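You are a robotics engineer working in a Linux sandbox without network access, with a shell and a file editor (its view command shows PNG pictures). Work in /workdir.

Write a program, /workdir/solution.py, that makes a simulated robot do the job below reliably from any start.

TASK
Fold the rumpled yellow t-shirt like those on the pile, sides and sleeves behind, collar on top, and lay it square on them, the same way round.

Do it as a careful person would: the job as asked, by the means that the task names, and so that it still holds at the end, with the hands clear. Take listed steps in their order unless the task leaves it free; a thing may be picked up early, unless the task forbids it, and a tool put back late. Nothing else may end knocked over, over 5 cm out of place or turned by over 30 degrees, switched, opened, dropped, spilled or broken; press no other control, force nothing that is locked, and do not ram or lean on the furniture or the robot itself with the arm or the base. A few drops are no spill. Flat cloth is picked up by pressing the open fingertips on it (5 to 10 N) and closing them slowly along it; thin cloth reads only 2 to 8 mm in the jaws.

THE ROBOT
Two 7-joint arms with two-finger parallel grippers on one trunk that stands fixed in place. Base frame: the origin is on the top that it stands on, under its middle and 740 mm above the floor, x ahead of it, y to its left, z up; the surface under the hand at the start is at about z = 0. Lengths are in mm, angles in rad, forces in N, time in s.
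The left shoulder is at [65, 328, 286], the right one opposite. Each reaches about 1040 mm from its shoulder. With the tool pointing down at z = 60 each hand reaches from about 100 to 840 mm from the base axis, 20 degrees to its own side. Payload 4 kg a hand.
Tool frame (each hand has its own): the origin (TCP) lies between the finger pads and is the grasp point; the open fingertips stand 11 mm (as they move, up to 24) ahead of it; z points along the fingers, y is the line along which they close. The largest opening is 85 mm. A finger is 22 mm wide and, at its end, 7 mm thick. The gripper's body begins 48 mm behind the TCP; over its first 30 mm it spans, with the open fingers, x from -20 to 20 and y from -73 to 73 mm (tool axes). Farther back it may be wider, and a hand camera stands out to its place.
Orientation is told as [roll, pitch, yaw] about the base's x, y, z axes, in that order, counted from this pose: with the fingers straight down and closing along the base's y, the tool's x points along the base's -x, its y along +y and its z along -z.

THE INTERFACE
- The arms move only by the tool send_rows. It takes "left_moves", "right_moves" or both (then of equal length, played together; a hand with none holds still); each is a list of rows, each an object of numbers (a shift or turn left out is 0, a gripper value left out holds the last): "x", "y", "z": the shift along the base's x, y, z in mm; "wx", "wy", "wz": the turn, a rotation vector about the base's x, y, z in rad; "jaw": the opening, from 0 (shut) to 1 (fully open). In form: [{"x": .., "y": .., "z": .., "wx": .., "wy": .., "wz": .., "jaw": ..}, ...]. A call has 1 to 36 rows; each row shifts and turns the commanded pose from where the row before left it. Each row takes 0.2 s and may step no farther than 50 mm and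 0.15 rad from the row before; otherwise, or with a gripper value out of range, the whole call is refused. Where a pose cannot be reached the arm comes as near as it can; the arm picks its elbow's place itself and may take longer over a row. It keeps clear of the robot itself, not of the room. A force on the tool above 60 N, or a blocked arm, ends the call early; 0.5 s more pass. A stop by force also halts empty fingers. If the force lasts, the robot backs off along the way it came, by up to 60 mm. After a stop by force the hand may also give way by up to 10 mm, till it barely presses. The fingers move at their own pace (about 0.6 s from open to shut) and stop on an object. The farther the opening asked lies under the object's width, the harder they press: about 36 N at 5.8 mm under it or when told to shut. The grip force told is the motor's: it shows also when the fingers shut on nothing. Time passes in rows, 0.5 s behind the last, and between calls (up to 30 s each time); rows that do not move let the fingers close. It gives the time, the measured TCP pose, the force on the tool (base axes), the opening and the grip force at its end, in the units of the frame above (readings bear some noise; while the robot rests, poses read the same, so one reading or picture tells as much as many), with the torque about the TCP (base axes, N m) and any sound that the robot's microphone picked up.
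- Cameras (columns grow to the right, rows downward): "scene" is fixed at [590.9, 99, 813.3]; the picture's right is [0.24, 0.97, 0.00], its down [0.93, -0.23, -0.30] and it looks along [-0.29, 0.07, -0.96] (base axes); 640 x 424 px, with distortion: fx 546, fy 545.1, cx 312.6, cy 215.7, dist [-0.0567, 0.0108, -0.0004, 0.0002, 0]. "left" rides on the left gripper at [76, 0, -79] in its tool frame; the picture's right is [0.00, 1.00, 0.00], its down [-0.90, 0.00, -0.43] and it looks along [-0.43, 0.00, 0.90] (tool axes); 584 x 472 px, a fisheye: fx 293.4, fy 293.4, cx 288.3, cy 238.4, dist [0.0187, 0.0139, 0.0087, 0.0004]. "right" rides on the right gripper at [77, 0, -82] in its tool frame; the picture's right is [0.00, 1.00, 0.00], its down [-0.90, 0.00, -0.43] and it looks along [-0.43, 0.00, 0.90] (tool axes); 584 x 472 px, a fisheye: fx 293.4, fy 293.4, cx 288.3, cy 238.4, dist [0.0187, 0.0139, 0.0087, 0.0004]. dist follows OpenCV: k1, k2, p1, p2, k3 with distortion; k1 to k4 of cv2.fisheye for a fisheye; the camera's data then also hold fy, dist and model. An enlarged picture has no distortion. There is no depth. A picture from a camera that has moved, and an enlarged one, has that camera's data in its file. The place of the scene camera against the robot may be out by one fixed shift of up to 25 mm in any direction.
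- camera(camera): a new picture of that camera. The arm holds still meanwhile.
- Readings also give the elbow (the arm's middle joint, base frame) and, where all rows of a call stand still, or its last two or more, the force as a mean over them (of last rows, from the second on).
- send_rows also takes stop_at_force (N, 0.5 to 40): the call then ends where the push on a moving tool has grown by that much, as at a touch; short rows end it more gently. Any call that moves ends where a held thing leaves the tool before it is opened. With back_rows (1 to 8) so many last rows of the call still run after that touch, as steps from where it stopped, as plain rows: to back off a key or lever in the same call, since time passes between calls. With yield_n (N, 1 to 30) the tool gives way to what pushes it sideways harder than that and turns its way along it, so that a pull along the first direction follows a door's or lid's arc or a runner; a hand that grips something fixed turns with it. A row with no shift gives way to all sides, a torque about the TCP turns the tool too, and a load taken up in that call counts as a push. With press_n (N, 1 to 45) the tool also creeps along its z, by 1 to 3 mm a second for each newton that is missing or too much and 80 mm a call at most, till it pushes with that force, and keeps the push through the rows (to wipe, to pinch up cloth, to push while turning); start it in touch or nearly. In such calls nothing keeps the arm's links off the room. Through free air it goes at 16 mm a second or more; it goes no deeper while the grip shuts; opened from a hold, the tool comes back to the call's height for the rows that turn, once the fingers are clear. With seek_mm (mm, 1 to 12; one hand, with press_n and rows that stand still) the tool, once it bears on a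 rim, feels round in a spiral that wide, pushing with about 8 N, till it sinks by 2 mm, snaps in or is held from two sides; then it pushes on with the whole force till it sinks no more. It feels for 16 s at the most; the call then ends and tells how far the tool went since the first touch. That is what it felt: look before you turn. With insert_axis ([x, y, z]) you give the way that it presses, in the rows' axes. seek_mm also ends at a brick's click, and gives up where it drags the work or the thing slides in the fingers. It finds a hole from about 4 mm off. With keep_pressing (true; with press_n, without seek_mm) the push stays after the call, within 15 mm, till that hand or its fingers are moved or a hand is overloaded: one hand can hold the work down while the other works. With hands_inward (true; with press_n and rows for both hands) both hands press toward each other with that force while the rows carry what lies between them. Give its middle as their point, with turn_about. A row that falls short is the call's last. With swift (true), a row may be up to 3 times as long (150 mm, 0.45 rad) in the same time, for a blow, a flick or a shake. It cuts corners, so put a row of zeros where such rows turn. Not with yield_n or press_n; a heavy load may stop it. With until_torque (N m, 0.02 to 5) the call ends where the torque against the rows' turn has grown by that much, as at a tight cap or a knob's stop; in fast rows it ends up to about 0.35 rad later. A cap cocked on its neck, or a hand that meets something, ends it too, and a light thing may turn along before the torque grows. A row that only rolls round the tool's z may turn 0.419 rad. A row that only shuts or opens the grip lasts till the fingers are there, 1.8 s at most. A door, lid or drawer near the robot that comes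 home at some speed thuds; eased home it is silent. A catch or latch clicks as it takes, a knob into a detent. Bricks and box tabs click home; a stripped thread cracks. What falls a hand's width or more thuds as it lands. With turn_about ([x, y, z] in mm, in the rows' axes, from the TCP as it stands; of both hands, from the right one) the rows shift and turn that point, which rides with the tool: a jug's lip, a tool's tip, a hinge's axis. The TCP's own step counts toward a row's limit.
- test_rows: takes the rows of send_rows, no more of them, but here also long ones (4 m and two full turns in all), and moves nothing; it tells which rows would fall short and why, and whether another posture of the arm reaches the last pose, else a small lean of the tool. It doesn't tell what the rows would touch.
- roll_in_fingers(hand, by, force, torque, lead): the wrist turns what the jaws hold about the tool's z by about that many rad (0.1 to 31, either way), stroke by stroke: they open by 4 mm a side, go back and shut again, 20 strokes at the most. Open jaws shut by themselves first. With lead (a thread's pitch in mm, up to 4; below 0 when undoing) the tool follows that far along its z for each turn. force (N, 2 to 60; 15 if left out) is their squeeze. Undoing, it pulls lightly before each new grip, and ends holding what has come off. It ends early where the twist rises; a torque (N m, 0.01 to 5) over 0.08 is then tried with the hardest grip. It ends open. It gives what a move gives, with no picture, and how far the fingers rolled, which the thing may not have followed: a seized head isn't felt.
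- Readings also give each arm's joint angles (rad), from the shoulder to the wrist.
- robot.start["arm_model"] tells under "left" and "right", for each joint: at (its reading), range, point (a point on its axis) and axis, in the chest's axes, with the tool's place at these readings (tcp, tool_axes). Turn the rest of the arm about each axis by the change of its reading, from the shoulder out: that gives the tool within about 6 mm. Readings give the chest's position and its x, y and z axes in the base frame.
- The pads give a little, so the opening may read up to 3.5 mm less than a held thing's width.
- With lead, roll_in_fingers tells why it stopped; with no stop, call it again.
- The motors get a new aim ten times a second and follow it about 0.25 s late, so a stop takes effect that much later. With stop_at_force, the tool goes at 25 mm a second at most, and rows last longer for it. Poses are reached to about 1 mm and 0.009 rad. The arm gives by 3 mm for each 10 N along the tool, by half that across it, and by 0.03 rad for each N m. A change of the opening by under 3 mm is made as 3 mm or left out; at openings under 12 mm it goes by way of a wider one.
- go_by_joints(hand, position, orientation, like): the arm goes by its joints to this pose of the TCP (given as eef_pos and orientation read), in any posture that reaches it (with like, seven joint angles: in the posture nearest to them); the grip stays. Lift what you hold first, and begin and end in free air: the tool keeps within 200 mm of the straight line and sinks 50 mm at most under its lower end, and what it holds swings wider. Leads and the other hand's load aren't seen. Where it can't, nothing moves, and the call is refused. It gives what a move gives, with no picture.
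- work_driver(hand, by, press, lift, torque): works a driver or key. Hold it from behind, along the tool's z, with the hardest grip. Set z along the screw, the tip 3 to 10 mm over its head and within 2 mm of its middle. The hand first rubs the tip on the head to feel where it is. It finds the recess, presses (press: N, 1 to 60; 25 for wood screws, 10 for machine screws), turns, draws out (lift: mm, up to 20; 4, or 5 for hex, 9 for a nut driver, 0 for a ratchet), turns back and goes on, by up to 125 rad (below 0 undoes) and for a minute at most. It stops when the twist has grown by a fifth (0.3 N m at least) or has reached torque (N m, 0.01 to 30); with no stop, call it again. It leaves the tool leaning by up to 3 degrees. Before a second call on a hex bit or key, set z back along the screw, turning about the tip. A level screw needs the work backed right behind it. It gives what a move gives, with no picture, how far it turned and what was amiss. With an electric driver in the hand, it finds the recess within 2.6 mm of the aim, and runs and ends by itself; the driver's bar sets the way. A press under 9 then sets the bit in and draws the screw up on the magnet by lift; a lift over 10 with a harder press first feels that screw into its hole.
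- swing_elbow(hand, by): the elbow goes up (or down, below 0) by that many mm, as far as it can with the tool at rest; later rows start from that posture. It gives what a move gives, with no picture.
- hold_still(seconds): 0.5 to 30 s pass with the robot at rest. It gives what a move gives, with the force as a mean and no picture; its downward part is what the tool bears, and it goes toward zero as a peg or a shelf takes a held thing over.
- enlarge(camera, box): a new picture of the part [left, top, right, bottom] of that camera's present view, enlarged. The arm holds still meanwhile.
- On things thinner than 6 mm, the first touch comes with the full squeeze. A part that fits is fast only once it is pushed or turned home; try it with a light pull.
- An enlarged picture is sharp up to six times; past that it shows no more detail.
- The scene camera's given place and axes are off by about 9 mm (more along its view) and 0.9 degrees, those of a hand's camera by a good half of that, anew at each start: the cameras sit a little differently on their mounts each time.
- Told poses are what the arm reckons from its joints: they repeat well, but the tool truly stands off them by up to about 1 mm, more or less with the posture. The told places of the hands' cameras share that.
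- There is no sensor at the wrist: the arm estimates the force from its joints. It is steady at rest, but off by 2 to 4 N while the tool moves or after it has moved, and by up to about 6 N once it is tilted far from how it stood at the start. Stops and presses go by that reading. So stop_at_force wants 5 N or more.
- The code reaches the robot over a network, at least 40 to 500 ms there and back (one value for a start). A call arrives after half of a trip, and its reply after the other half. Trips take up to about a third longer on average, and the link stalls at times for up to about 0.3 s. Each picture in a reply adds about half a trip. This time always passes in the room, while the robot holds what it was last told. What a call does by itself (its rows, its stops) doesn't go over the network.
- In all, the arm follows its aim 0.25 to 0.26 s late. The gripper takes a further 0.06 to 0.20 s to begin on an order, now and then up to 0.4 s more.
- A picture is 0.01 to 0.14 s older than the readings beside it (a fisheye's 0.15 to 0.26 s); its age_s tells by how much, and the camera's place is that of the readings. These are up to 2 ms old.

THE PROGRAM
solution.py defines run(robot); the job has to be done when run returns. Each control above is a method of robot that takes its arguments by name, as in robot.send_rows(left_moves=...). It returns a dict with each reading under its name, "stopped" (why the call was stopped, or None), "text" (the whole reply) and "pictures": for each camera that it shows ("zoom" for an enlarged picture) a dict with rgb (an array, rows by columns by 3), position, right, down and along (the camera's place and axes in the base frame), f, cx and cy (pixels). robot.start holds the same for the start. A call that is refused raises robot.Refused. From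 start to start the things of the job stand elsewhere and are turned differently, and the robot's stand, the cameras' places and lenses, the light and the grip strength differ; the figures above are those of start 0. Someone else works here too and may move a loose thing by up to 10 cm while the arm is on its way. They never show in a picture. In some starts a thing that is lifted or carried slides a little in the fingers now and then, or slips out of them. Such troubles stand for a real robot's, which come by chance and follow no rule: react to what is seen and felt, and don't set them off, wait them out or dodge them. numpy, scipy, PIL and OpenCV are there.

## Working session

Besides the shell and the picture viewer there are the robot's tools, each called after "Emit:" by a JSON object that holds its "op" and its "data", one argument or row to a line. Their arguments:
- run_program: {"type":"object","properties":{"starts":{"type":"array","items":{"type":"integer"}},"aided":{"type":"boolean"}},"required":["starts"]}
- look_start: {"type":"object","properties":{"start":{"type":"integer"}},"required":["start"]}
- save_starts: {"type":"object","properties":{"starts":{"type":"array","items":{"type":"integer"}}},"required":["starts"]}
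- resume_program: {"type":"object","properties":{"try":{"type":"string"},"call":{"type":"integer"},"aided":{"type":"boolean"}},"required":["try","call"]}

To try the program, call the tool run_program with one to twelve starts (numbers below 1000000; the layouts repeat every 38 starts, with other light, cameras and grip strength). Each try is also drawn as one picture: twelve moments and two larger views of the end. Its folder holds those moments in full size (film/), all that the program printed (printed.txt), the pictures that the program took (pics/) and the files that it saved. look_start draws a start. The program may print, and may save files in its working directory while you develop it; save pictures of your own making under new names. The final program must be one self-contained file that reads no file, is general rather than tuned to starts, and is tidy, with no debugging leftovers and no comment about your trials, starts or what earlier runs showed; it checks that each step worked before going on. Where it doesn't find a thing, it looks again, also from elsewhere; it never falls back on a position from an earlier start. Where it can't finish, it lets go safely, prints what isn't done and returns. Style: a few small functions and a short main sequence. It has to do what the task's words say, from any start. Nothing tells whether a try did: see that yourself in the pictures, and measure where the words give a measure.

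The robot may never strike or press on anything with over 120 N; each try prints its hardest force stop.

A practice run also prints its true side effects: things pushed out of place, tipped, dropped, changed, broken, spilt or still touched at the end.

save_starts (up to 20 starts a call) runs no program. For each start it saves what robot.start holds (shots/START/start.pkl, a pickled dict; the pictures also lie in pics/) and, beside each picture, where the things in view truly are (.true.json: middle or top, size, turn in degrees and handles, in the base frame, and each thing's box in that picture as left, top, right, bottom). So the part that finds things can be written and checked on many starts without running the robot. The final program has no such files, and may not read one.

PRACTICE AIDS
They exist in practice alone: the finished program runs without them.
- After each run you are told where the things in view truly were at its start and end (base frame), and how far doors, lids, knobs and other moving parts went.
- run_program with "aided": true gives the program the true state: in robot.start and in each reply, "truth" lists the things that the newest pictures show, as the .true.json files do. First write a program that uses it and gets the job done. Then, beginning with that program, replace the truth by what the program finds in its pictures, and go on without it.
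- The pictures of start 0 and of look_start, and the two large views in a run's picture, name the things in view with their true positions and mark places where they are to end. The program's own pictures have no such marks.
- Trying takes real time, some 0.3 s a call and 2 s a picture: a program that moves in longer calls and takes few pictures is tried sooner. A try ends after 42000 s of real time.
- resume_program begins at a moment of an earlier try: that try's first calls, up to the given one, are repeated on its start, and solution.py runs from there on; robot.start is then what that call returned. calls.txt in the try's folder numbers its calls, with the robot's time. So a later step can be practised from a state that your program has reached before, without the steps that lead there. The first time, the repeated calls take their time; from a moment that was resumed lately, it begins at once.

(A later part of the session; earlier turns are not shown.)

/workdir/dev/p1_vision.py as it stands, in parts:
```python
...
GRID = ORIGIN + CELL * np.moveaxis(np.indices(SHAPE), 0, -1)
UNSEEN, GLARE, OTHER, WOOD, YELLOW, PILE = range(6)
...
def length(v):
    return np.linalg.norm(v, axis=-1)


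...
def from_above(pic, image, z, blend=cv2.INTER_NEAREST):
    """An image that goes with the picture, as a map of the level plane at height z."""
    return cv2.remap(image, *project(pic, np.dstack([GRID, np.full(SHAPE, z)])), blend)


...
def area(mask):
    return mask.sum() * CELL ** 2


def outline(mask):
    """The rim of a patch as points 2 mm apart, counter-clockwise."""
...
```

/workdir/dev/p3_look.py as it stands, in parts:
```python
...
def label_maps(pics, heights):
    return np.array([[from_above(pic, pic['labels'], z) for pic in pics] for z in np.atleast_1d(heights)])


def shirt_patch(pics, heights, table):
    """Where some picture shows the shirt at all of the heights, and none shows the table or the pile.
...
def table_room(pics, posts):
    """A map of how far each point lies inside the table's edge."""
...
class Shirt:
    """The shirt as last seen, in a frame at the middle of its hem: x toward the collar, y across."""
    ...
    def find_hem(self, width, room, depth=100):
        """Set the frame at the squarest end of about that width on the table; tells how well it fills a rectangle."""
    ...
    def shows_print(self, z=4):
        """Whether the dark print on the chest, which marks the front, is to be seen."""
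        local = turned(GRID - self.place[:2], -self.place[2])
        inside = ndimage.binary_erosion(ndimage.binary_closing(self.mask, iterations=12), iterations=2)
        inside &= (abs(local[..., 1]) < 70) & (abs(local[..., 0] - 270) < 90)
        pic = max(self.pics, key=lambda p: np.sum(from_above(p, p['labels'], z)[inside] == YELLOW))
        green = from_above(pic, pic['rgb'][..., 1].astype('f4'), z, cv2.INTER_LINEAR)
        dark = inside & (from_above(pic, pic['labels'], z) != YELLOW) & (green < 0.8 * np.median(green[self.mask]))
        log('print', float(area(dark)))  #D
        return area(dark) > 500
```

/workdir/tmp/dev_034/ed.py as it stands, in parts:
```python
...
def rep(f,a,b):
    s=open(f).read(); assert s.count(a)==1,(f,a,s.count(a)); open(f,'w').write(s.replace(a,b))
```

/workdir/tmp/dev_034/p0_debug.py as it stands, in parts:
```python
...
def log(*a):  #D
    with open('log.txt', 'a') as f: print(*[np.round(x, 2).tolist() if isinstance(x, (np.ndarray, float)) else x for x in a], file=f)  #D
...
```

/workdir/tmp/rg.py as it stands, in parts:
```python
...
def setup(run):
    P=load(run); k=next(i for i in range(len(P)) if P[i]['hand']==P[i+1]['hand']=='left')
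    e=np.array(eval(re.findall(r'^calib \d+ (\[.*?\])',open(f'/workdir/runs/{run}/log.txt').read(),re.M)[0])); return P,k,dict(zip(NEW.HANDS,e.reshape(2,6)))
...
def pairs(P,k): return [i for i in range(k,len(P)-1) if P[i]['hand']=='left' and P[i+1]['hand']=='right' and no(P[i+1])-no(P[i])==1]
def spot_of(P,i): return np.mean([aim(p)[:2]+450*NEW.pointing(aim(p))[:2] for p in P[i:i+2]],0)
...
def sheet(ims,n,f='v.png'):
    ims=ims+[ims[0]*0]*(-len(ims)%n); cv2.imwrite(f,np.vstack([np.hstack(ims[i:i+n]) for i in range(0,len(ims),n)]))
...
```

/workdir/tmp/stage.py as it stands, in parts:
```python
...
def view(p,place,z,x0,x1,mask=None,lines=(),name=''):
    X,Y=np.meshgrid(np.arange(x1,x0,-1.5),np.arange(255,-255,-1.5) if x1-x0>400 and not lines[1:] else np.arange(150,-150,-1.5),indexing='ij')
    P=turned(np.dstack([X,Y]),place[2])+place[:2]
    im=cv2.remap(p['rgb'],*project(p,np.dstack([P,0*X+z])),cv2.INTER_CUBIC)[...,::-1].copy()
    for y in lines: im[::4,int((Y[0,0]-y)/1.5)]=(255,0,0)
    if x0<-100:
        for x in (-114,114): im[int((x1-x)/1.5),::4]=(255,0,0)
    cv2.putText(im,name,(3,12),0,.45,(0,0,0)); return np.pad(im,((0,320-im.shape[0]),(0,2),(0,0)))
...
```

View /workdir/tmp/v.png

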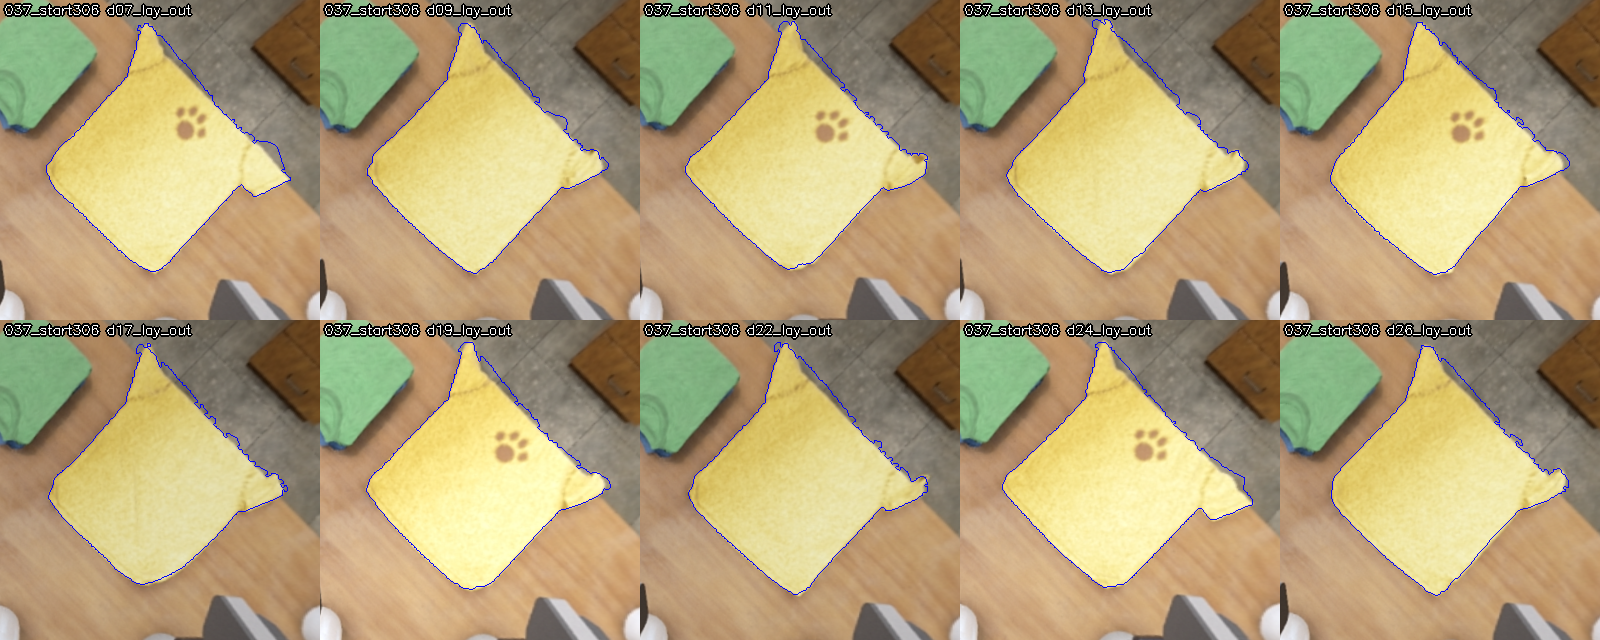

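```bash
cd /workdir; cat tmp/rg.py | head -50; ls runs/037_start306/pics | sed -n 1,100p | tr '\n' ' '; grep -n "camera" runs/037_start306/calls.txt | sed -n 1,50p | cut -c1-80 | tr '\n' ';'
```

```text
# regression of the shirt's patch: old code against new, with optional extra gain
import sys,glob,json,re,types,pickle,numpy as np,cv2,time
def mod(d):
    m=types.ModuleType('m'); exec(''.join(open(d+'/'+f).read() for f in ('p1_vision.py','p0_debug.py','p2_motion.py','p3_look.py')),m.__dict__); m.log=lambda *a:None; return m
OLD,NEW=mod('/workdir/tmp/dev_034'),mod('/workdir/dev')
def load(run):
    out=[]
    for f in sorted(glob.glob(f'/workdir/runs/{run}/pics/*.json')):
        if f.endswith(('left.json','right.json')) and '/000_' not in f:
            p={k:np.array(v) if isinstance(v,list) else v for k,v in json.load(open(f)).items()}
            p['file']=f; p['hand']=f.split('_')[-1][:-5]; out.append(p)
    return out
ST=pickle.load(open('/workdir/shots/0/start.pkl','rb')); ARM={h:NEW.Arm(ST,h) for h in NEW.HANDS}; POSTS=np.array([[0,0],ARM['left'].foot,ARM['right'].foot])
def aim(p):
    z=.9*p['along']-.43*p['down']; x=-.43*p['along']-.9*p['down']; t=p['position']-76*x+103*z
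    return NEW.pose(t[:2],t[2],0,NEW.unit(z[:2])*np.arccos(min(1,-z[2])))
def full(M,p,other=None,gain=1,E=None):
    p=dict(p); p['rgb']=np.clip(cv2.imread(p['file'][:-4]+'png')[...,::-1]*float(gain),0,255).astype('u1'); p['labels']=M.label(p); links=[[[0,0,0],[0,0,600]]]
    for h,arm in ARM.items():
        a=aim(p) if h==p['hand'] else aim(other) if other else NEW.pose(arm.foot*[1,1.15]+[330,0],376)
        j=[[*arm.foot,0],arm.shoulder,*arm.elbow_and_wrist(a)]; links+=zip(j,j[1:]+[a[:3]]*(h!=p['hand']))
    pts=np.vstack([np.linspace(a,b,12) for a,b in links])
    for u,v,far in zip(*M.project(p,pts),M.length(pts-p['position'])):
        if u!=-99: cv2.circle(p['labels'],(int(u),int(v)),int(p['f']*62/far),0,-1)
    return M.corrected(p,E[p['hand']]) if E else p
def two(M,P,i,gain=(1,1),E=None): return [full(M,P[i],P[i+1],gain[0],E),full(M,P[i+1],P[i],gain[1],E)]
def setup(run):
    P=load(run); k=next(i for i in range(len(P)) if P[i]['hand']==P[i+1]['hand']=='left')
    e=np.array(eval(re.findall(r'^calib \d+ (\[.*?\])',open(f'/workdir/runs/{run}/log.txt').read(),re.M)[0])); return P,k,dict(zip(NEW.HANDS,e.reshape(2,6)))
no=lambda p:int(p['file'].split('/')[-1][:3])
def pairs(P,k): return [i for i in range(k,len(P)-1) if P[i]['hand']=='left' and P[i+1]['hand']=='right' and no(P[i+1])-no(P[i])==1]
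def spot_of(P,i): return np.mean([aim(p)[:2]+450*NEW.pointing(aim(p))[:2] for p in P[i:i+2]],0)
def tile(p,masks,text,z=4):
    im=NEW.from_above(p,p['rgb'],z,1)[...,::-1].copy()
    for m,c in zip(masks,[(255,0,0),(0,0,255)]): cv2.drawContours(im,cv2.findContours(m.astype('u1'),0,1)[0],-1,c,1)
    c=np.argwhere(masks[0]|masks[-1]).mean(0).astype(int) if (masks[0]|masks[-1]).any() else [330,400]
    im=np.pad(im,((150,150),(150,150),(0,0)))[c[0]:c[0]+300,c[1]:c[1]+300][::-1,::-1].copy(); cv2.putText(im,text,(2,12),0,.42,(0,0,0),1); return im
def sheet(ims,n,f='v.png'):
    ims=ims+[ims[0]*0]*(-len(ims)%n); cv2.imwrite(f,np.vstack([np.hstack(ims[i:i+n]) for i in range(0,len(ims),n)]))
def gap(a,b):
    from scipy import ndimage as nd
    return 2*max(nd.distance_transform_edt(~a)[b].max(initial=0),nd.distance_transform_edt(~b)[a].max(initial=0))
if __name__=='__main__':
    target=eval(sys.argv[1]); ims=[]
    for run in sys.argv[2:]:
        P,k,E=setup(run); ref=two(OLD,P,k+4); gain=[max(1,t/np.median(p['rgb'][...,0][p['labels']==OLD.WOOD])) if t else 1 for p,t in zip(ref,target)]
        ro=OLD.table_room([p for i in range(k+4,k+12,2) for p in two(OLD,P,i,E=E)],POSTS); rn=NEW.table_room([p for i in range(k+4,k+12,2) for p in two(NEW,P,i,gain,E)],POSTS); out=[]
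        for i in pairs(P,k+12)[:12]:
            a=OLD.patch(two(OLD,P,i,E=E),OLD.YELLOW,4)
            if a.sum()<1000 or NEW.length(NEW.GRID[a].mean(0)-spot_of(P,i))>210: continue
000_left.json 000_left.png 000_right.json 000_right.png 000_scene.json 000_scene.png 006_left.json 006_left.png 007_right.json 007_right.png 010_left.json 010_left.png 011_right.json 011_right.png 014_left.json 014_left.png 017_left.json 017_left.png 019_right.json 019_right.png 023_right.json 023_right.png 029_left.json 029_left.png 031_right.json 031_right.png 033_left.json 033_left.png 034_right.json 034_right.png 037_left.json 037_left.png 038_right.json 038_right.png 044_left.json 044_left.png 045_right.json 045_right.png 053_left.json 053_left.png 054_right.json 054_right.png 060_left.json 060_left.png 062_right.json 062_right.png 087_left.json 087_left.png 088_right.json 088_right.png 104_left.json 104_left.png 105_right.json 105_right.png 123_left.json 123_left.png 124_right.json 124_right.png 127_left.json 127_left.png 128_right.json 128_right.png 143_left.json 143_left.png 144_right.json 144_right.png 165_left.json 165_left.png 166_right.json 166_right.png 168_left.json 168_left.png 169_right.json 169_right.png 183_left.json 183_left.png 184_right.json 184_right.png 204_left.json 204_left.png 205_right.json 205_right.png 208_left.json 208_left.png 209_right.json 209_right.png 222_left.json 222_left.png 223_right.json 223_right.png 243_left.json 243_left.png 244_right.json 244_right.png 246_left.json 246_left.png 247_right.json 247_right.png 261_left.json 261_left.png 4:4 17.9 s camera;5:5 18.4 s camera;7:7 21.5 s camera;8:8 22.0 s camera;10:10 28.7 s camera;12:12 35.7 s camera;14:14 40.7 s camera;16:16 48.3 s camera;21:21 59.4 s camera;22:22 59.9 s camera;24:24 63.1 s camera;25:25 63.6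 s camera;27:27 67.4 s camera;28:28 67.9 s camera;33:33 77.3 s camera;34:34 77.7 s camera;39:39 88.8 s camera;40:40 89.2 s camera;45:45 102.0 s camera;46:46 102.4 s camera;66:66 150.8 s camera;67:67 151.2 s camera;80:80 187.1 s camera;81:81 187.5 s camera;96:96 234.4 s camera;97:97 234.8 s camera;99:99 238.6 s camera;100:100 239.1 s camera;112:112 286.1 s camera;113:113 286.6 s camera;131:131 343.1 s camera;132:132 343.6 s camera;134:134 347.8 s camera;135:135 348.2 s camera;147:147 388.6 s camera;148:148 389.1 s camera;166:166 445.2 s camera;167:167 445.7 s camera;169:169 449.9 s camera;170:170 450.3 s camera;182:182 490.4 s camera;183:183 490.9 s camera;201:201 547.3 s camera;202:202 547.7 s camera;204:204 551.9 s camera;205:205 552.4 s camera;217:217 592.1 s camera;218:218 592.5 s camera;236:236 645.9 s camera;237:237 646.4 s camera;
```

```bash
cd /workdir/tmp; cat > lv.py <<'E'
import sys; from rg import *
run=sys.argv[1]; P,k,E=setup(run); ims=[]
col=np.array([[0,0,0],[255,255,255],[128,128,128],[60,110,170],[0,255,255],[0,200,0]],'u1')
for n in map(int,sys.argv[2:]):
    i=next(i for i in range(len(P)) if no(P[i])==n)
    for p in two(NEW,P,i,E=E): ims+= [p['rgb'][...,::-1],col[p['labels']]]
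sheet(ims,4 if len(ims)>4 else 2)
E
python3 lv.py 037_start306 165
```

```text
(no output)
```

View /workdir/tmp/v.png

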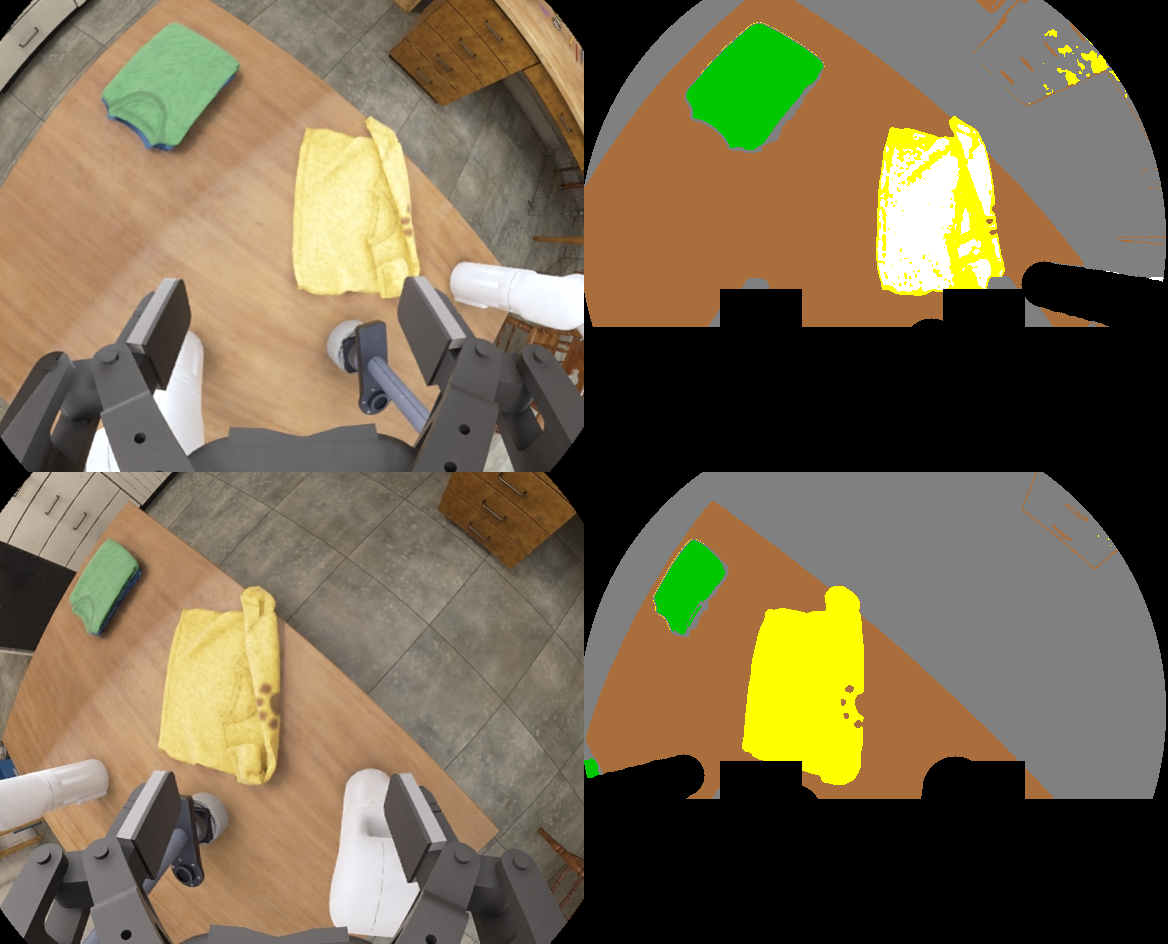

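```bash
cd /workdir/tmp; python3 lv.py 037_start306 183
```

```text
(no output)
```

View /workdir/tmp/v.png

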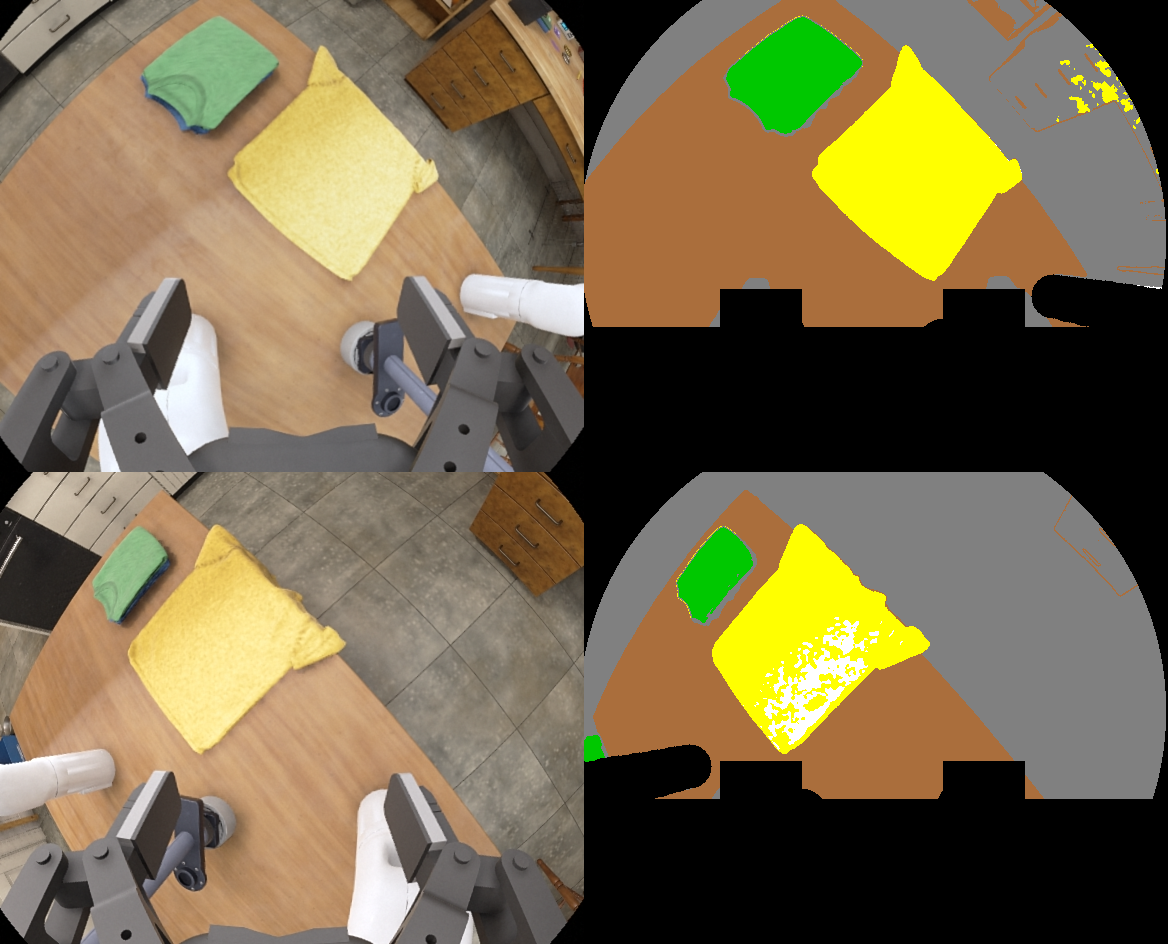

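```bash
cd /workdir; cp -r dev tmp/dev_037; cd dev; cat ed.py; python3 - <<'E'
from ed import *
rep('p3_look.py','''        inside = ndimage.binary_erosion(ndimage.binary_closing(self.mask, iterations=12), iterations=2)
        inside &= (abs(local[..., 1]) < 70) & (abs(local[..., 0] - 270) < 90)
        pic = max(self.pics, key=lambda p: np.sum(from_above(p, p['labels'], z)[inside] == YELLOW))
        green = from_above(pic, pic['rgb'][..., 1].astype('f4'), z, cv2.INTER_LINEAR)
        dark = inside & (from_above(pic, pic['labels'], z) != YELLOW) & (green < 0.8 * np.median(green[self.mask]))
''','''        chest = (abs(local[..., 1]) < 70) & (abs(local[..., 0] - 270) < 90) & self.arms.table
        pic, labels = max(zip(self.pics, label_maps(self.pics, z)[0]), key=lambda view: np.sum(view[1][chest] == YELLOW))
        inside = ndimage.binary_erosion(ndimage.binary_closing(np.isin(labels, (GLARE, YELLOW)), iterations=12), iterations=2)
        green = from_above(pic, pic['rgb'][..., 1].astype('f4'), z, cv2.INTER_LINEAR)
        dark = chest & inside & np.isin(labels, (OTHER, WOOD)) & (green < 0.8 * np.median(green[self.mask]))
''')
E
cd ../tmp; cat > pr.py <<'E'
import sys; from rg import *
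for run in sys.argv[1:]:
    P,k,E=setup(run); L=open(f'/workdir/runs/{run}/log.txt').read()
    room=NEW.table_room([p for i in range(k+4,k+12,2) for p in two(NEW,P,i,E=E)],POSTS)
    b=types.SimpleNamespace(table=room>0); out=[]
    def rm(p):
        c=np.clip(((p-NEW.ORIGIN)/2).astype(int),0,np.array(NEW.SHAPE)-1); return room[c[...,0],c[...,1]]
    for i in pairs(P,k+12):
        s=NEW.Shirt.__new__(NEW.Shirt); s.arms=b; s.place=np.zeros(3); s.pics=two(NEW,P,i,E=E); s.mask=NEW.shirt_patch(s.pics,4,b.table)
        if NEW.area(s.mask)<100000 or NEW.length(NEW.GRID[s.mask].mean(0)-spot_of(P,i))>150: continue
        s.outline=NEW.outline(s.mask)
        if s.find_hem(315,rm)<.88: continue
        NEW.log=lambda *a: out.append(int(a[1])); s.shows_print(); NEW.log=lambda *a:None
    print(run,out,'old',re.findall(r'^print (\d+)',L,re.M),flush=True)
E
(python3 pr.py 037_start306 037_start231 037_start325 034_start66 034_start78 & python3 pr.py 037_start309 037_start317 037_start303 037_start55 034_start132 034_start119 037_start320; wait)
```

```text
def sub(f,a,b,new):
    s=open(f).read(); i=s.index(a); j=s.index(b,i) if b else len(s); open(f,'w').write(s[:i]+new+s[j:])
def rep(f,a,b):
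    s=open(f).read(); assert s.count(a)==1,(f,a,s.count(a)); open(f,'w').write(s.replace(a,b))
037_start309 [1492, 0] old ['1492', '20']
037_start317 [0, 1276, 0, 0] old ['0', '1276', '0']
037_start306 [1216, 0, 1348, 0, 1512, 0, 1528, 0, 1512, 0, 1324, 0] old ['1652', '1156', '1528', '896', '1532', '912', '1536', '624', '1512', '1004', '2192', '0']
037_start303 [0] old ['0']
037_start231 [0] old ['0']
037_start55 [] old ['0']
037_start325 [] old ['0']
034_start132 [0] old ['24']
034_start66 [1304, 0] old ['1304', '0']
034_start119 [0] old ['0']
034_start78 [0] old ['0']
037_start320 [0, 0] old ['0']
```

```bash
cd /workdir/tmp; grep -E "TRUE|^(flat|half|packet|neck|edges|side|carry)" ../runs/037_start325/log.txt | cut -c1-420; cat > nk.py <<'E'
import sys,re,glob,numpy as np
def loc(p,pl): 
    a=pl[2]/57.3; d=np.array(p)[...,:2]-pl[:2]; return d@np.array([[np.cos(a),np.sin(a)],[-np.sin(a),np.cos(a)]]).T
for run in sys.argv[1:]:
  for d in sorted(glob.glob(f'/workdir/runs/{run}_start*'),key=lambda d:int(d.split('start')[1])):
    out=[]; T=None
    for l in open(d+'/log.txt'):
        if 'TRUE' in l and 'yellow' in l:
            T={k:np.array(eval(re.search(k+r'=(\[\[.*?\]\]|\[.*?\])',l).group(1))) for k in (' corners','own_corners','neck')}
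            if 'TRUE end' in l:
                k=loc(T[' corners'],pile); k=k[np.lexsort((k[:,1]>0,k[:,0]>0))]; out.append('END neck %4.0f fold %4.0f %4.0f top %4.0f %4.0f'%(loc(T['neck'],pile)[1],*k[:,1]))
        m=re.match(r'pile (\[.*?\]) \S+ \S+ (\S+) (\S+)',l)
        if m: pile=np.array([*eval(m.group(1)),float(m.group(3))])
        m=re.match(r'(flat|half|packet) (\[.*?\])',l)
        if m and T:
            pl=np.array(eval(m.group(2)))
            if m.group(1)=='flat': out=['site %4.0f sleeves %4.0f'%(pl[2],loc(T['own_corners'][2:],pl)[:,1].mean())]
            out.append('%s %4.0f'%(m.group(1),loc(T['neck'],pl)[1]))
    s=int(d.split('start')[1]); print('%s %3d L%2d'%(run,s,s%38),*out,'pile %4.0f'%pile[2])
E
python3 nk.py 031 033 034 037
```

```text
   TRUE init name=yellow t-shirt centre=[405.0, 216.0, 32.0] corners=[[335.0, 110.0, 8.0], [425.0, 109.0, 2.0], [448.0, 331.0, 4.0], [391.0, 328.0, 4.0]] top_z=111.0 own_corners=[[357.0, 279.0, 1.0], [405.0, 224.0, 1.0], [351.0, 120.0, 1.0], [438.0, 305.0, 1.0]] lies_open=0.2 neck=[434.0, 134.0, 5.0]
   TRUE fold_and_stack name=yellow t-shirt centre=[405.0, 216.0, 32.0] corners=[[335.0, 110.0, 8.0], [425.0, 109.0, 2.0], [448.0, 331.0, 4.0], [391.0, 328.0, 4.0]] top_z=111.0 own_corners=[[357.0, 279.0, 1.0], [405.0, 224.0, 1.0], [351.0, 120.0, 1.0], [438.0, 305.0, 1.0]] lies_open=0.2 neck=[434.0, 134.0, 5.0]
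   TRUE open_out name=yellow t-shirt centre=[331.0, -27.0, 10.0] corners=[[164.0, -117.0, 4.0], [552.0, -62.0, -10.0], [464.0, 124.0, 12.0], [156.0, 106.0, 6.0]] top_z=41.0 own_corners=[[156.0, 106.0, 6.0], [463.0, 120.0, 2.0], [555.0, -38.0, -17.0], [171.0, -97.0, 25.0]] lies_open=0.51 neck=[359.0, 1.0, 19.0]
   TRUE lay_out name=yellow t-shirt centre=[441.0, 121.0, 4.0] corners=[[383.0, -133.0, 4.0], [647.0, 43.0, 4.0], [356.0, 373.0, 2.0], [177.0, 134.0, 7.0]] top_z=32.0 own_corners=[[176.0, 125.0, 2.0], [359.0, 364.0, 5.0], [591.0, 216.0, 7.0], [394.0, -125.0, 6.0]] lies_open=0.93 neck=[603.0, 17.0, -8.0]
flat [259.32, 253.28, -35.76] [-158.42, 158.39] [0.15, 403.43] 418.38
side -1.0 [[35.4, -126.45], [322.7, -203.75]] [[35.4, -55.31], [322.7, 15.99]]
   TRUE fold_side name=yellow t-shirt centre=[458.0, 145.0, 5.0] corners=[[209.0, 190.0, 2.0], [539.0, -53.0, 4.0], [658.0, 176.0, 12.0], [354.0, 373.0, 2.0]] top_z=32.0 own_corners=[[244.0, 231.0, 20.0], [357.0, 364.0, 5.0], [591.0, 216.0, 7.0], [549.0, 94.0, 17.0]] lies_open=0.71 neck=[601.0, 16.0, -8.0]
edges [[-80.0, 151.0], [-84.0, 159.0], [-89.0, 159.0], [-91.0, 158.0], [-89.0, 183.0], [-90.0, 190.0], [-92.0, 170.0]] [2.87, 418.96] -92.26 201.98
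side 1.0 [[38.14, 126.92], [328.61, 156.21]] [[38.14, 54.84], [328.61, 31.56]]
   TRUE fold_side name=yellow t-shirt centre=[443.0, 125.0, 8.0] corners=[[209.0, 186.0, 2.0], [541.0, -51.0, 3.0], [648.0, 79.0, 7.0], [299.0, 314.0, 10.0]] top_z=44.0 own_corners=[[243.0, 228.0, 20.0], [284.0, 273.0, 19.0], [533.0, 123.0, 19.0], [549.0, 92.0, 11.0]] lies_open=0.51 neck=[603.0, 19.0, -8.0]
edges [[-81.0, 79.0], [-83.0, 83.0], [-88.0, 88.0], [-91.0, 92.0], [-89.0, 90.0], [-91.0, 89.0], [-92.0, 88.0]] [2.91, 417.82] -92.32 91.62
half [253.49, 252.47, -34.57] [[35.92, -57.88], [36.93, 57.88]] [[378.9, -57.88], [378.9, 57.88]] 40.0
   TRUE fold_half name=yellow t-shirt centre=[482.0, 99.0, 14.0] corners=[[352.0, 73.0, 11.0], [515.0, -27.0, 10.0], [617.0, 101.0, 6.0], [458.0, 226.0, 6.0]] top_z=44.0 own_corners=[[549.0, 9.0, 10.0], [577.0, 65.0, 10.0], [502.0, 144.0, 16.0], [519.0, 114.0, 10.0]] lies_open=0.27 neck=[575.0, 38.0, 2.0]
packet [396.65, 153.84, -34.57] [0.0, -94.67] [221.42, 93.11] [[-93.0, -91.0, -90.0, -88.0, -88.0, -91.0, -91.0, -91.0, -93.0, -95.0], [92.0, 91.0, 89.0, 88.0, 88.0, 87.0, 89.0, 88.0, 87.0, 87.0]]
packet [397.49, 155.33, -36.23] [-0.0, -93.4] [222.41, 91.79] [[6.0, 208.0], [0.0, 205.0], [2.0, 217.0]]
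carry 5.8 -0.03 220.89 179.01
   TRUE inspect name=yellow t-shirt centre=[688.0, 418.0, 57.0] corners=[[543.0, 429.0, 40.0], [695.0, 291.0, 54.0], [821.0, 404.0, 66.0], [655.0, 560.0, 47.0]] top_z=77.0 own_corners=[[590.0, 438.0, 46.0], [669.0, 497.0, 47.0], [724.0, 454.0, 56.0], [666.0, 475.0, 64.0]] lies_open=0.29 neck=[612.0, 513.0, 41.0]
   TRUE end name=yellow t-shirt centre=[688.0, 418.0, 57.0] corners=[[543.0, 429.0, 40.0], [695.0, 291.0, 54.0], [821.0, 404.0, 66.0], [655.0, 560.0, 47.0]] top_z=77.0 own_corners=[[590.0, 438.0, 46.0], [669.0, 497.0, 47.0], [724.0, 454.0, 56.0], [666.0, 475.0, 64.0]] lies_open=0.29 neck=[612.0, 513.0, 41.0]Traceback (most recent call last):
  File "/workdir/tmp/nk.py", line 18, in <module>
    out.append('%s %4.0f'%(m.group(1),loc(T['neck'],pl)[1]))
                                      ~~~^^^^^^^^^^^^^^
  File "/workdir/tmp/nk.py", line 3, in loc
    a=pl[2]/57.3; d=np.array(p)[...,:2]-pl[:2]; return d@np.array([[np.cos(a),np.sin(a)],[-np.sin(a),np.cos(a)]]).T
      ~~^^^
IndexError: index 2 is out of bounds for axis 0 with size 2
```

```bash
cd /workdir/tmp; sed -i 's/        if m and T:/        if m and T and len(eval(m.group(2)))==3:/' nk.py; python3 nk.py 031 033 034 037
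```

```text
031  38 L 0 site   20 sleeves   -7 flat    1 half   -3 END neck    5 fold  -93   88 top  -84   92 pile -133
031  40 L 2 pile  137
031  43 L 5 site  -41 sleeves    1 flat   15 half   14 END neck   30 fold  -82   90 top  -74  124 END neck    5 fold  -96   73 top -113  108 pile  138
031  44 L 6 site   16 sleeves  -15 flat   -0 half   -5 END neck   16 fold  -85   93 top  -68  103 pile -133
031  49 L11 site   -9 sleeves    5 flat   -5 half    7 END neck   -5 fold  -92   87 top  -88   91 pile -177
031  50 L12 site  -18 sleeves  -10 flat    1 half    1 END neck  -17 fold  -97   92 top  -93   89 pile  136
031  56 L18 site  -43 sleeves  -37 flat   11 half    2 END neck  -16 fold  -86  103 top  -93   74 pile  137
031  58 L20 site  -41 sleeves  -14 flat   11 half   12 END neck   15 fold  -91   89 top  -74  107 pile  137
031  65 L27 site  -17 sleeves  -10 flat   -1 half   -3 END neck  -23 fold  -88   94 top  -87   76 pile  136
031  75 L37 site  -32 sleeves   -4 flat   12 half    1 END neck   20 fold  -75   97 top  -56  101 pile  136
031  81 L 5 site  -40 sleeves  -40 flat   14 half    6 END neck   23 fold  -91   96 top  -50  124 END neck    8 fold -108   82 top  -93  113 pile  138
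031  94 L18 site  -39 sleeves  -34 flat   17 half   16 pile  137
033   1 L 1 site  -16 sleeves    4 flat  -11 half  -11 END neck    6 fold  -97   93 top  -85   93 pile -179
033   2 L 2 pile  137
033  24 L24 site -138 sleeves  -10 flat    1 half   -8 pile   93
033  40 L 2 site  -42 sleeves  -11 flat    1 half   -7 END neck    7 fold  -89   81 top -119  112 pile  137
033  43 L 5 site  -40 sleeves    9 flat    8 half    3 END neck  -16 fold  -96   88 top -112   79 pile  137
033  52 L14 site  -39 sleeves    7 flat   -9 half   -8 END neck  -14 fold  -84   86 top  -99   68 pile  136
033  56 L18 site  -43 sleeves  -22 flat   13 half    6 END neck   13 fold  -76   92 top  -68   90 pile  137
033  58 L20 site  -40 sleeves  -44 flat   12 half    7 END neck   -9 fold  -84   87 top  -99   91 pile  137
033  60 L22 site  -17 sleeves  -12 flat   -3 half   -9 END neck   20 fold -107   73 top  -79  106 pile  138
033  63 L25 site   21 sleeves   10 flat    0 half   -6 END neck    2 fold -102   79 top  -94   79 pile  137
033  75 L37 site  -41 sleeves  -48 flat    8 half    5 END neck  -12 fold  -95   83 top  -94   73 pile  136
033  94 L18 site  -38 sleeves  -29 flat   20 half    7 END neck   -0 fold  -91   81 top  -99   90 pile  138
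034  39 L 1 site  -13 sleeves  -28 flat   -3 half   -1 END neck    4 fold  -93   92 top  -74   93 pile -178
034  45 L 7 site  -14 sleeves   -2 flat    0 half   -4 END neck    2 fold  -91   80 top  -84   91 pile  180
034  47 L 9 site  -16 sleeves   12 flat   -2 half   -2 END neck    6 fold  -90   85 top  -80  100 pile -178
034  53 L15 site   17 sleeves   -6 flat    3 half    7 END neck    4 fold  -97   89 top  -68   93 pile -134
034  55 L17 pile -134
034  66 L28 site   17 sleeves    4 flat   -1 half   -5 END neck   14 fold  -98   87 top  -75   97 pile -133
034  67 L29 site  -18 sleeves    2 flat    1 half   -2 END neck    1 fold  -89   91 top  -85   91 pile -178
034  78 L 2 site  -43 sleeves  -29 flat    8 half    5 END neck   -1 fold  -91   88 top  -89  106 pile  136
034  89 L13 site -152 sleeves  -12 flat    2 half    1 pile   92
034 119 L 5 site  -41 sleeves  -35 flat   14 half   13 END neck  -14 fold -106   65 top  -93   94 pile  137
034 132 L18 site  -44 sleeves  -30 flat    6 half    4 END neck   -9 fold  -59   91 top -114   90 pile  137
034 231 L 3 pile  137
037  55 L17 site  -16 sleeves    2 flat    3 half    1 packet   -4 packet    2 END neck    9 fold  -92   90 top  -75   96 pile -178
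037  89 L13 site -152 sleeves  -25 flat    2 half   -3 packet   -2 packet    5 END neck   22 fold  -97   68 top  -76  101 pile   93
037 231 L 3 site  -17 sleeves   15 flat    4 half    9 packet    8 packet    5 END neck  -14 fold  -90   91 top -111   83 pile  138
037 303 L37 site  -44 sleeves  -21 flat    7 half    1 packet    0 packet    6 END neck  -21 fold  -89   83 top  -94   77 pile  137
037 306 L 2 site  -46 sleeves   10 flat    4 half   16 packet   31 packet   19 END neck  -22 fold  -89   88 top  -98   84 pile  137
037 309 L 5 site  -42 sleeves  -12 flat    2 half    0 packet    3 packet    4 END neck  -11 fold  -83   83 top  -98   89 pile  137
037 312 L 8 site  -18 sleeves   33 flat    0 half   -6 packet  -16 packet   -1 END neck  -15 fold  -89   95 top -102   73 pile -177
037 317 L13 site -152 sleeves   13 flat   -0 half   -3 packet   -3 packet   -1 END neck   16 fold  -95   79 top  -92  100 pile  101
037 320 L16 site  -22 sleeves   24 flat    5 half    9 packet   16 packet   16 END neck  -12 fold  -92   83 top  -85   91 pile -177
037 325 L21 site  -36 sleeves  -32 flat    9 half    6 packet    6 packet   10 END neck  -24 fold  -87   82 top  -87   85 pile  137
037 328 L24 site -143 sleeves    2 flat   -1 half   -9 packet  -26 packet   -5 END neck  -35 fold  -22   71 top  -57   73 pile   93
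037 329 L25 site   21 sleeves    4 flat    2 half    1 packet   -0 packet    2 END neck    1 fold  -89   94 top  -93   88 pile  138
```

```bash
cd /workdir/dev; cat mk.py; grep -n "CFG" p[2-5]*.py | cut -c1-200; cat ../tmp/mock.py
```

```text
import sys,pickle
# mk.py "{start: cfg, ...}"  -> solution.py with a debug lookup of settings by start
cfg=eval(sys.argv[1]) if len(sys.argv)>1 else {}
keys={}; common=eval(sys.argv[2]) if len(sys.argv)>2 else {}
for s,c in cfg.items():
    d=pickle.load(open(f'/workdir/shots/{s}/start.pkl','rb'))
    keys[round(float(d['pictures']['scene']['position'][0]*7+d['pictures']['scene']['position'][1]))]=c
assert len(keys)==len(cfg)
src=''.join(open('/workdir/dev/'+f).read() for f in ('p1_vision.py','p0_debug.py','p2_motion.py','p3_look.py','p4_plan.py','p5_steps.py'))
src+=f"\n\ndef configure(robot):\n    p=robot.start['pictures']['scene']['position']\n    CFG.update({common}); CFG.update({keys}.get(round(float(p[0]*7+p[1])),{{}})); log('cfg', CFG)\n"
open('/workdir/solution.py','w').write(src)
p2_motion.py:192:        if max(abs(self.now[h + '_joint angles'][2]) for h in HANDS) > CFG.get('drift', 0.5):
p2_motion.py:290:                -CFG.get('fold_lean', 0.4) * t[..., None] * unit(way))
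p2_motion.py:313:    lean, bow, drag = CFG.get('lean', 0.6), CFG.get('bow', 28), CFG.get('drag', 2)
p2_motion.py:315:            [0.6 * hang, floor + 0.6 * hang + bow, lean], [28, floor + 20 + bow, lean], [0, floor + CFG.get('high', 24), lean]]
p4_plan.py:76:        run = CFG.get('run', 0.5) * self.long
p4_plan.py:83:                        shirt_lay(self.long - 6, self.long - 6, CFG.get('tilt', 0.2)))
p4_plan.py:88:        tab, depth = CFG.get('tab', TAB), CFG.get('depth', 14)
p4_plan.py:90:        end = ahead(np.r_[self.pile.middle, heading(-self.pile.up)], long / 2 - tab + CFG.get('shift', 22))
p5_steps.py:70:    if CFG.get('probe') and step == 30: return probed(bench, paths, stroke)  #D
p5_steps.py:85:    free = bench.clear(shirt.outline) & (beyond > CFG.get('least', 11)) & (along > 28)
p5_steps.py:144:    if (h := CFG.pop('slip', None)): arms.move({h: arms.at(h, jaw=0.5)}); check_hold(arms, HANDS)  #D
p5_steps.py:186:    track = bench.hem_track(frame_between(grips), bench.site, length(grips[1] - grips[0]) + CFG.get('taut', 4))
p5_steps.py:220:    for attempt in range(CFG.get('tries', 12)):
p5_steps.py:222:            if attempt == CFG.get('scramble'): open_out(bench, shirt, *far_corners(bench, shirt, True)); continue  #D
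p5_steps.py:251:        track[2, :, 0] -= CFG.get('slack', 15)
p5_steps.py:260:    line, other = bench.pile.width / 2 + CFG.get('line', 2), int(side < 0)
p5_steps.py:268:        crease = line - np.interp(grips[:, 0] / bench.long, [0.1, 0.7], CFG.get('bulge', [3, 0]))
p5_steps.py:270:        land = np.where((grips[:, 0] < 0.45 * bench.long) & (levels is BODY), 10, CFG.get('sland', 20))
p5_steps.py:273:            fold(bench, shirt, grips, ends, outs, land, CFG.get('sstroke', (36, 16)))
p5_steps.py:307:    across = SIDES * (bench.pile.width / 2 - CFG.get('hinset', INSET))
p5_steps.py:312:    ends = np.column_stack([[2 * crease - BITE - CFG.get('loss', 28)] * 2, across])
p5_steps.py:314:    fold(bench, shirt, grips, ends, np.array([[-1.0, 0]] * 2), CFG.get('land', 26), CFG.get('stroke', (50, 10)), pull)
p5_steps.py:347:    shift_cloth(bench, track, jaw=0.5, thickness=3, step=30, stroke=np.r_[-CFG.get('away', (45, 8))[0] * bench.pile.up, CFG.get('away', (45, 8))[1]], foresight=CFG.get('match', 0.6))
p5_steps.py:362:    if abs(np.ptp(sides) - pile.width) > 28 or loose > 18 or fill < 0.83 or CFG.pop('redo', 0):
p5_steps.py:364:    return max(*abs(sides - SIDES * pile.width / 2), *abs(ends - SIDES * pile.long / 2)) + CFG.pop('relay', 0)
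p5_steps.py:410:    if 'resume' in CFG: return resumed(robot)  #D
p5_steps.py:414:    for _ in range(CFG.get('rounds', 3)):
# ideal robot + scripted shirt outlines, to catch errors in the steps
import sys,pickle,numpy as np,cv2,os
sys.path.insert(0,'/workdir/tmp'); os.chdir('/workdir/tmp')
src=''.join(open('/workdir/dev/'+f).read() for f in ('p1_vision.py','p0_debug.py','p2_motion.py','p3_look.py','p4_plan.py','p5_steps.py'))
exec(src)
def log(*a):
    if not str(a[0]).startswith('  '): print(*[np.round(x,2).tolist() if isinstance(x,(np.ndarray,float)) else x for x in a])
def show(*a,**k): pass
show_bench=end_pictures=show
def variant(r): return 0
import plan
class Robot:
    class Refused(Exception): pass
    def __init__(s,n):
        s.start=pickle.load(open(f'/workdir/shots/{n}/start.pkl','rb')); s.r=dict(s.start); s.r['stopped']=None; s.r['text']=''; s.n=0
    def go_by_joints(s,hand,position,orientation,like): s.r=dict(s.r); s.r[hand+'_eef_pos']=position; s.r[hand+'_orientation']=orientation; return s.r
    def send_rows(s,**k):
        s.r=dict(s.r); s.r['stopped']=None
        for h in HANDS:
            rows=k.get(h+'_moves',[])
            if 'stop_at_force' in k and len(rows)>5: rows=rows[:len(rows)//2]; s.r['stopped']='force'
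            for w in rows:
                assert np.linalg.norm([w['x'],w['y'],w['z']])<=50 and np.linalg.norm([w['wx'],w['wy'],w['wz']])<=.15 and 0<=w['jaw']<=1,w
                s.r[h+'_eef_pos']=(np.array(s.r[h+'_eef_pos'])+[w['x'],w['y'],w['z']]).tolist()
                s.r[h+'_orientation']=(Rotation.from_rotvec([w['wx'],w['wy'],w['wz']])*Rotation.from_euler('xyz',s.r[h+'_orientation'])).as_euler('xyz').tolist()
                s.r[h+'_gripper_width']=max(3,85*w['jaw']); s.n+=1
        return s.r
    def camera(s,camera): return {'pictures':s.start['pictures']}
def poly(P): return cv2.fillPoly(np.zeros(SHAPE,'u1'),[((P-ORIGIN)/CELL)[:,::-1].astype('i4')],1)>0
H=np.array([[0,158],[262,158],[270,205],[330,195],[385,160],[428,60],[412,0.]]); FULL=np.vstack([H,(H*[1,-1])[::-1]])
n=int(sys.argv[1]); key=[k for k,v in plan.lay.items() if v==n][0]; room,pl=plan.world(*key); d=plan.L[n]
state={'P':None}
def find(arms,kind,spot,z,within=True):
    look(arms,np.array(spot,float)); return [None],poly(state['P'])&(room>0)
_Pile=Pile
def Pile(*p):
    q=_Pile.__new__(_Pile); q.__dict__.update(pl.__dict__); return q
def camera_errors(p): return dict.fromkeys(HANDS,np.zeros(6))
def pile_patch(*a): return pl.distance(GRID)<0
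def shirt_patch(*a): return poly(state['P'])
def table_room(*a): return room
_up=[True]*int(os.environ.get('UP',0)); Shirt.shows_print=lambda s,z=4: bool(_up and _up.pop())
t=d['tips']; e=left_of(unit(t[1]-t[0]))*70; state['P']=np.array([t[0],t.mean(0)+e,t[1],t.mean(0)-e])
_see=Shirt.see; last={}
_ot,_ht=Bench.open_track,Bench.hem_track
def see(s,spot=None,z=4):
    import inspect; fr=inspect.stack()[1]; f=fr.function; v=fr.frame.f_locals
    W=lambda P,p:turned(P,p[2])+p[:2]
    if f=='open_out': state['P']=W(np.minimum(FULL,[275,999]),v['place'])
    if f=='take_off': state['P']=W(np.minimum(FULL,[275,999]),v['place'])
    if f=='lay_out': state['L']=FULL.copy(); state['pl']=v['bench'].site
    if f=='fold_side': state['L'][:,1]=v['side']*np.minimum(v['side']*state['L'][:,1],92)
    if f=='fold_half': state['L'][:,0]=np.maximum(state['L'][:,0],206)
    if f=='inspect': state['pl']=np.r_[pl.middle-pl.up*317,heading(pl.up)]
    if f in('lay_out','fold_side','fold_half','inspect'): state['P']=W(state['L'],state['pl'])
    s.arms.seen={}; _see(s,spot,z)
Shirt.see=see
CFG.update(eval(os.environ.get('CFG','{}'))); r=Robot(n); run(r); print('rows',r.n)
```

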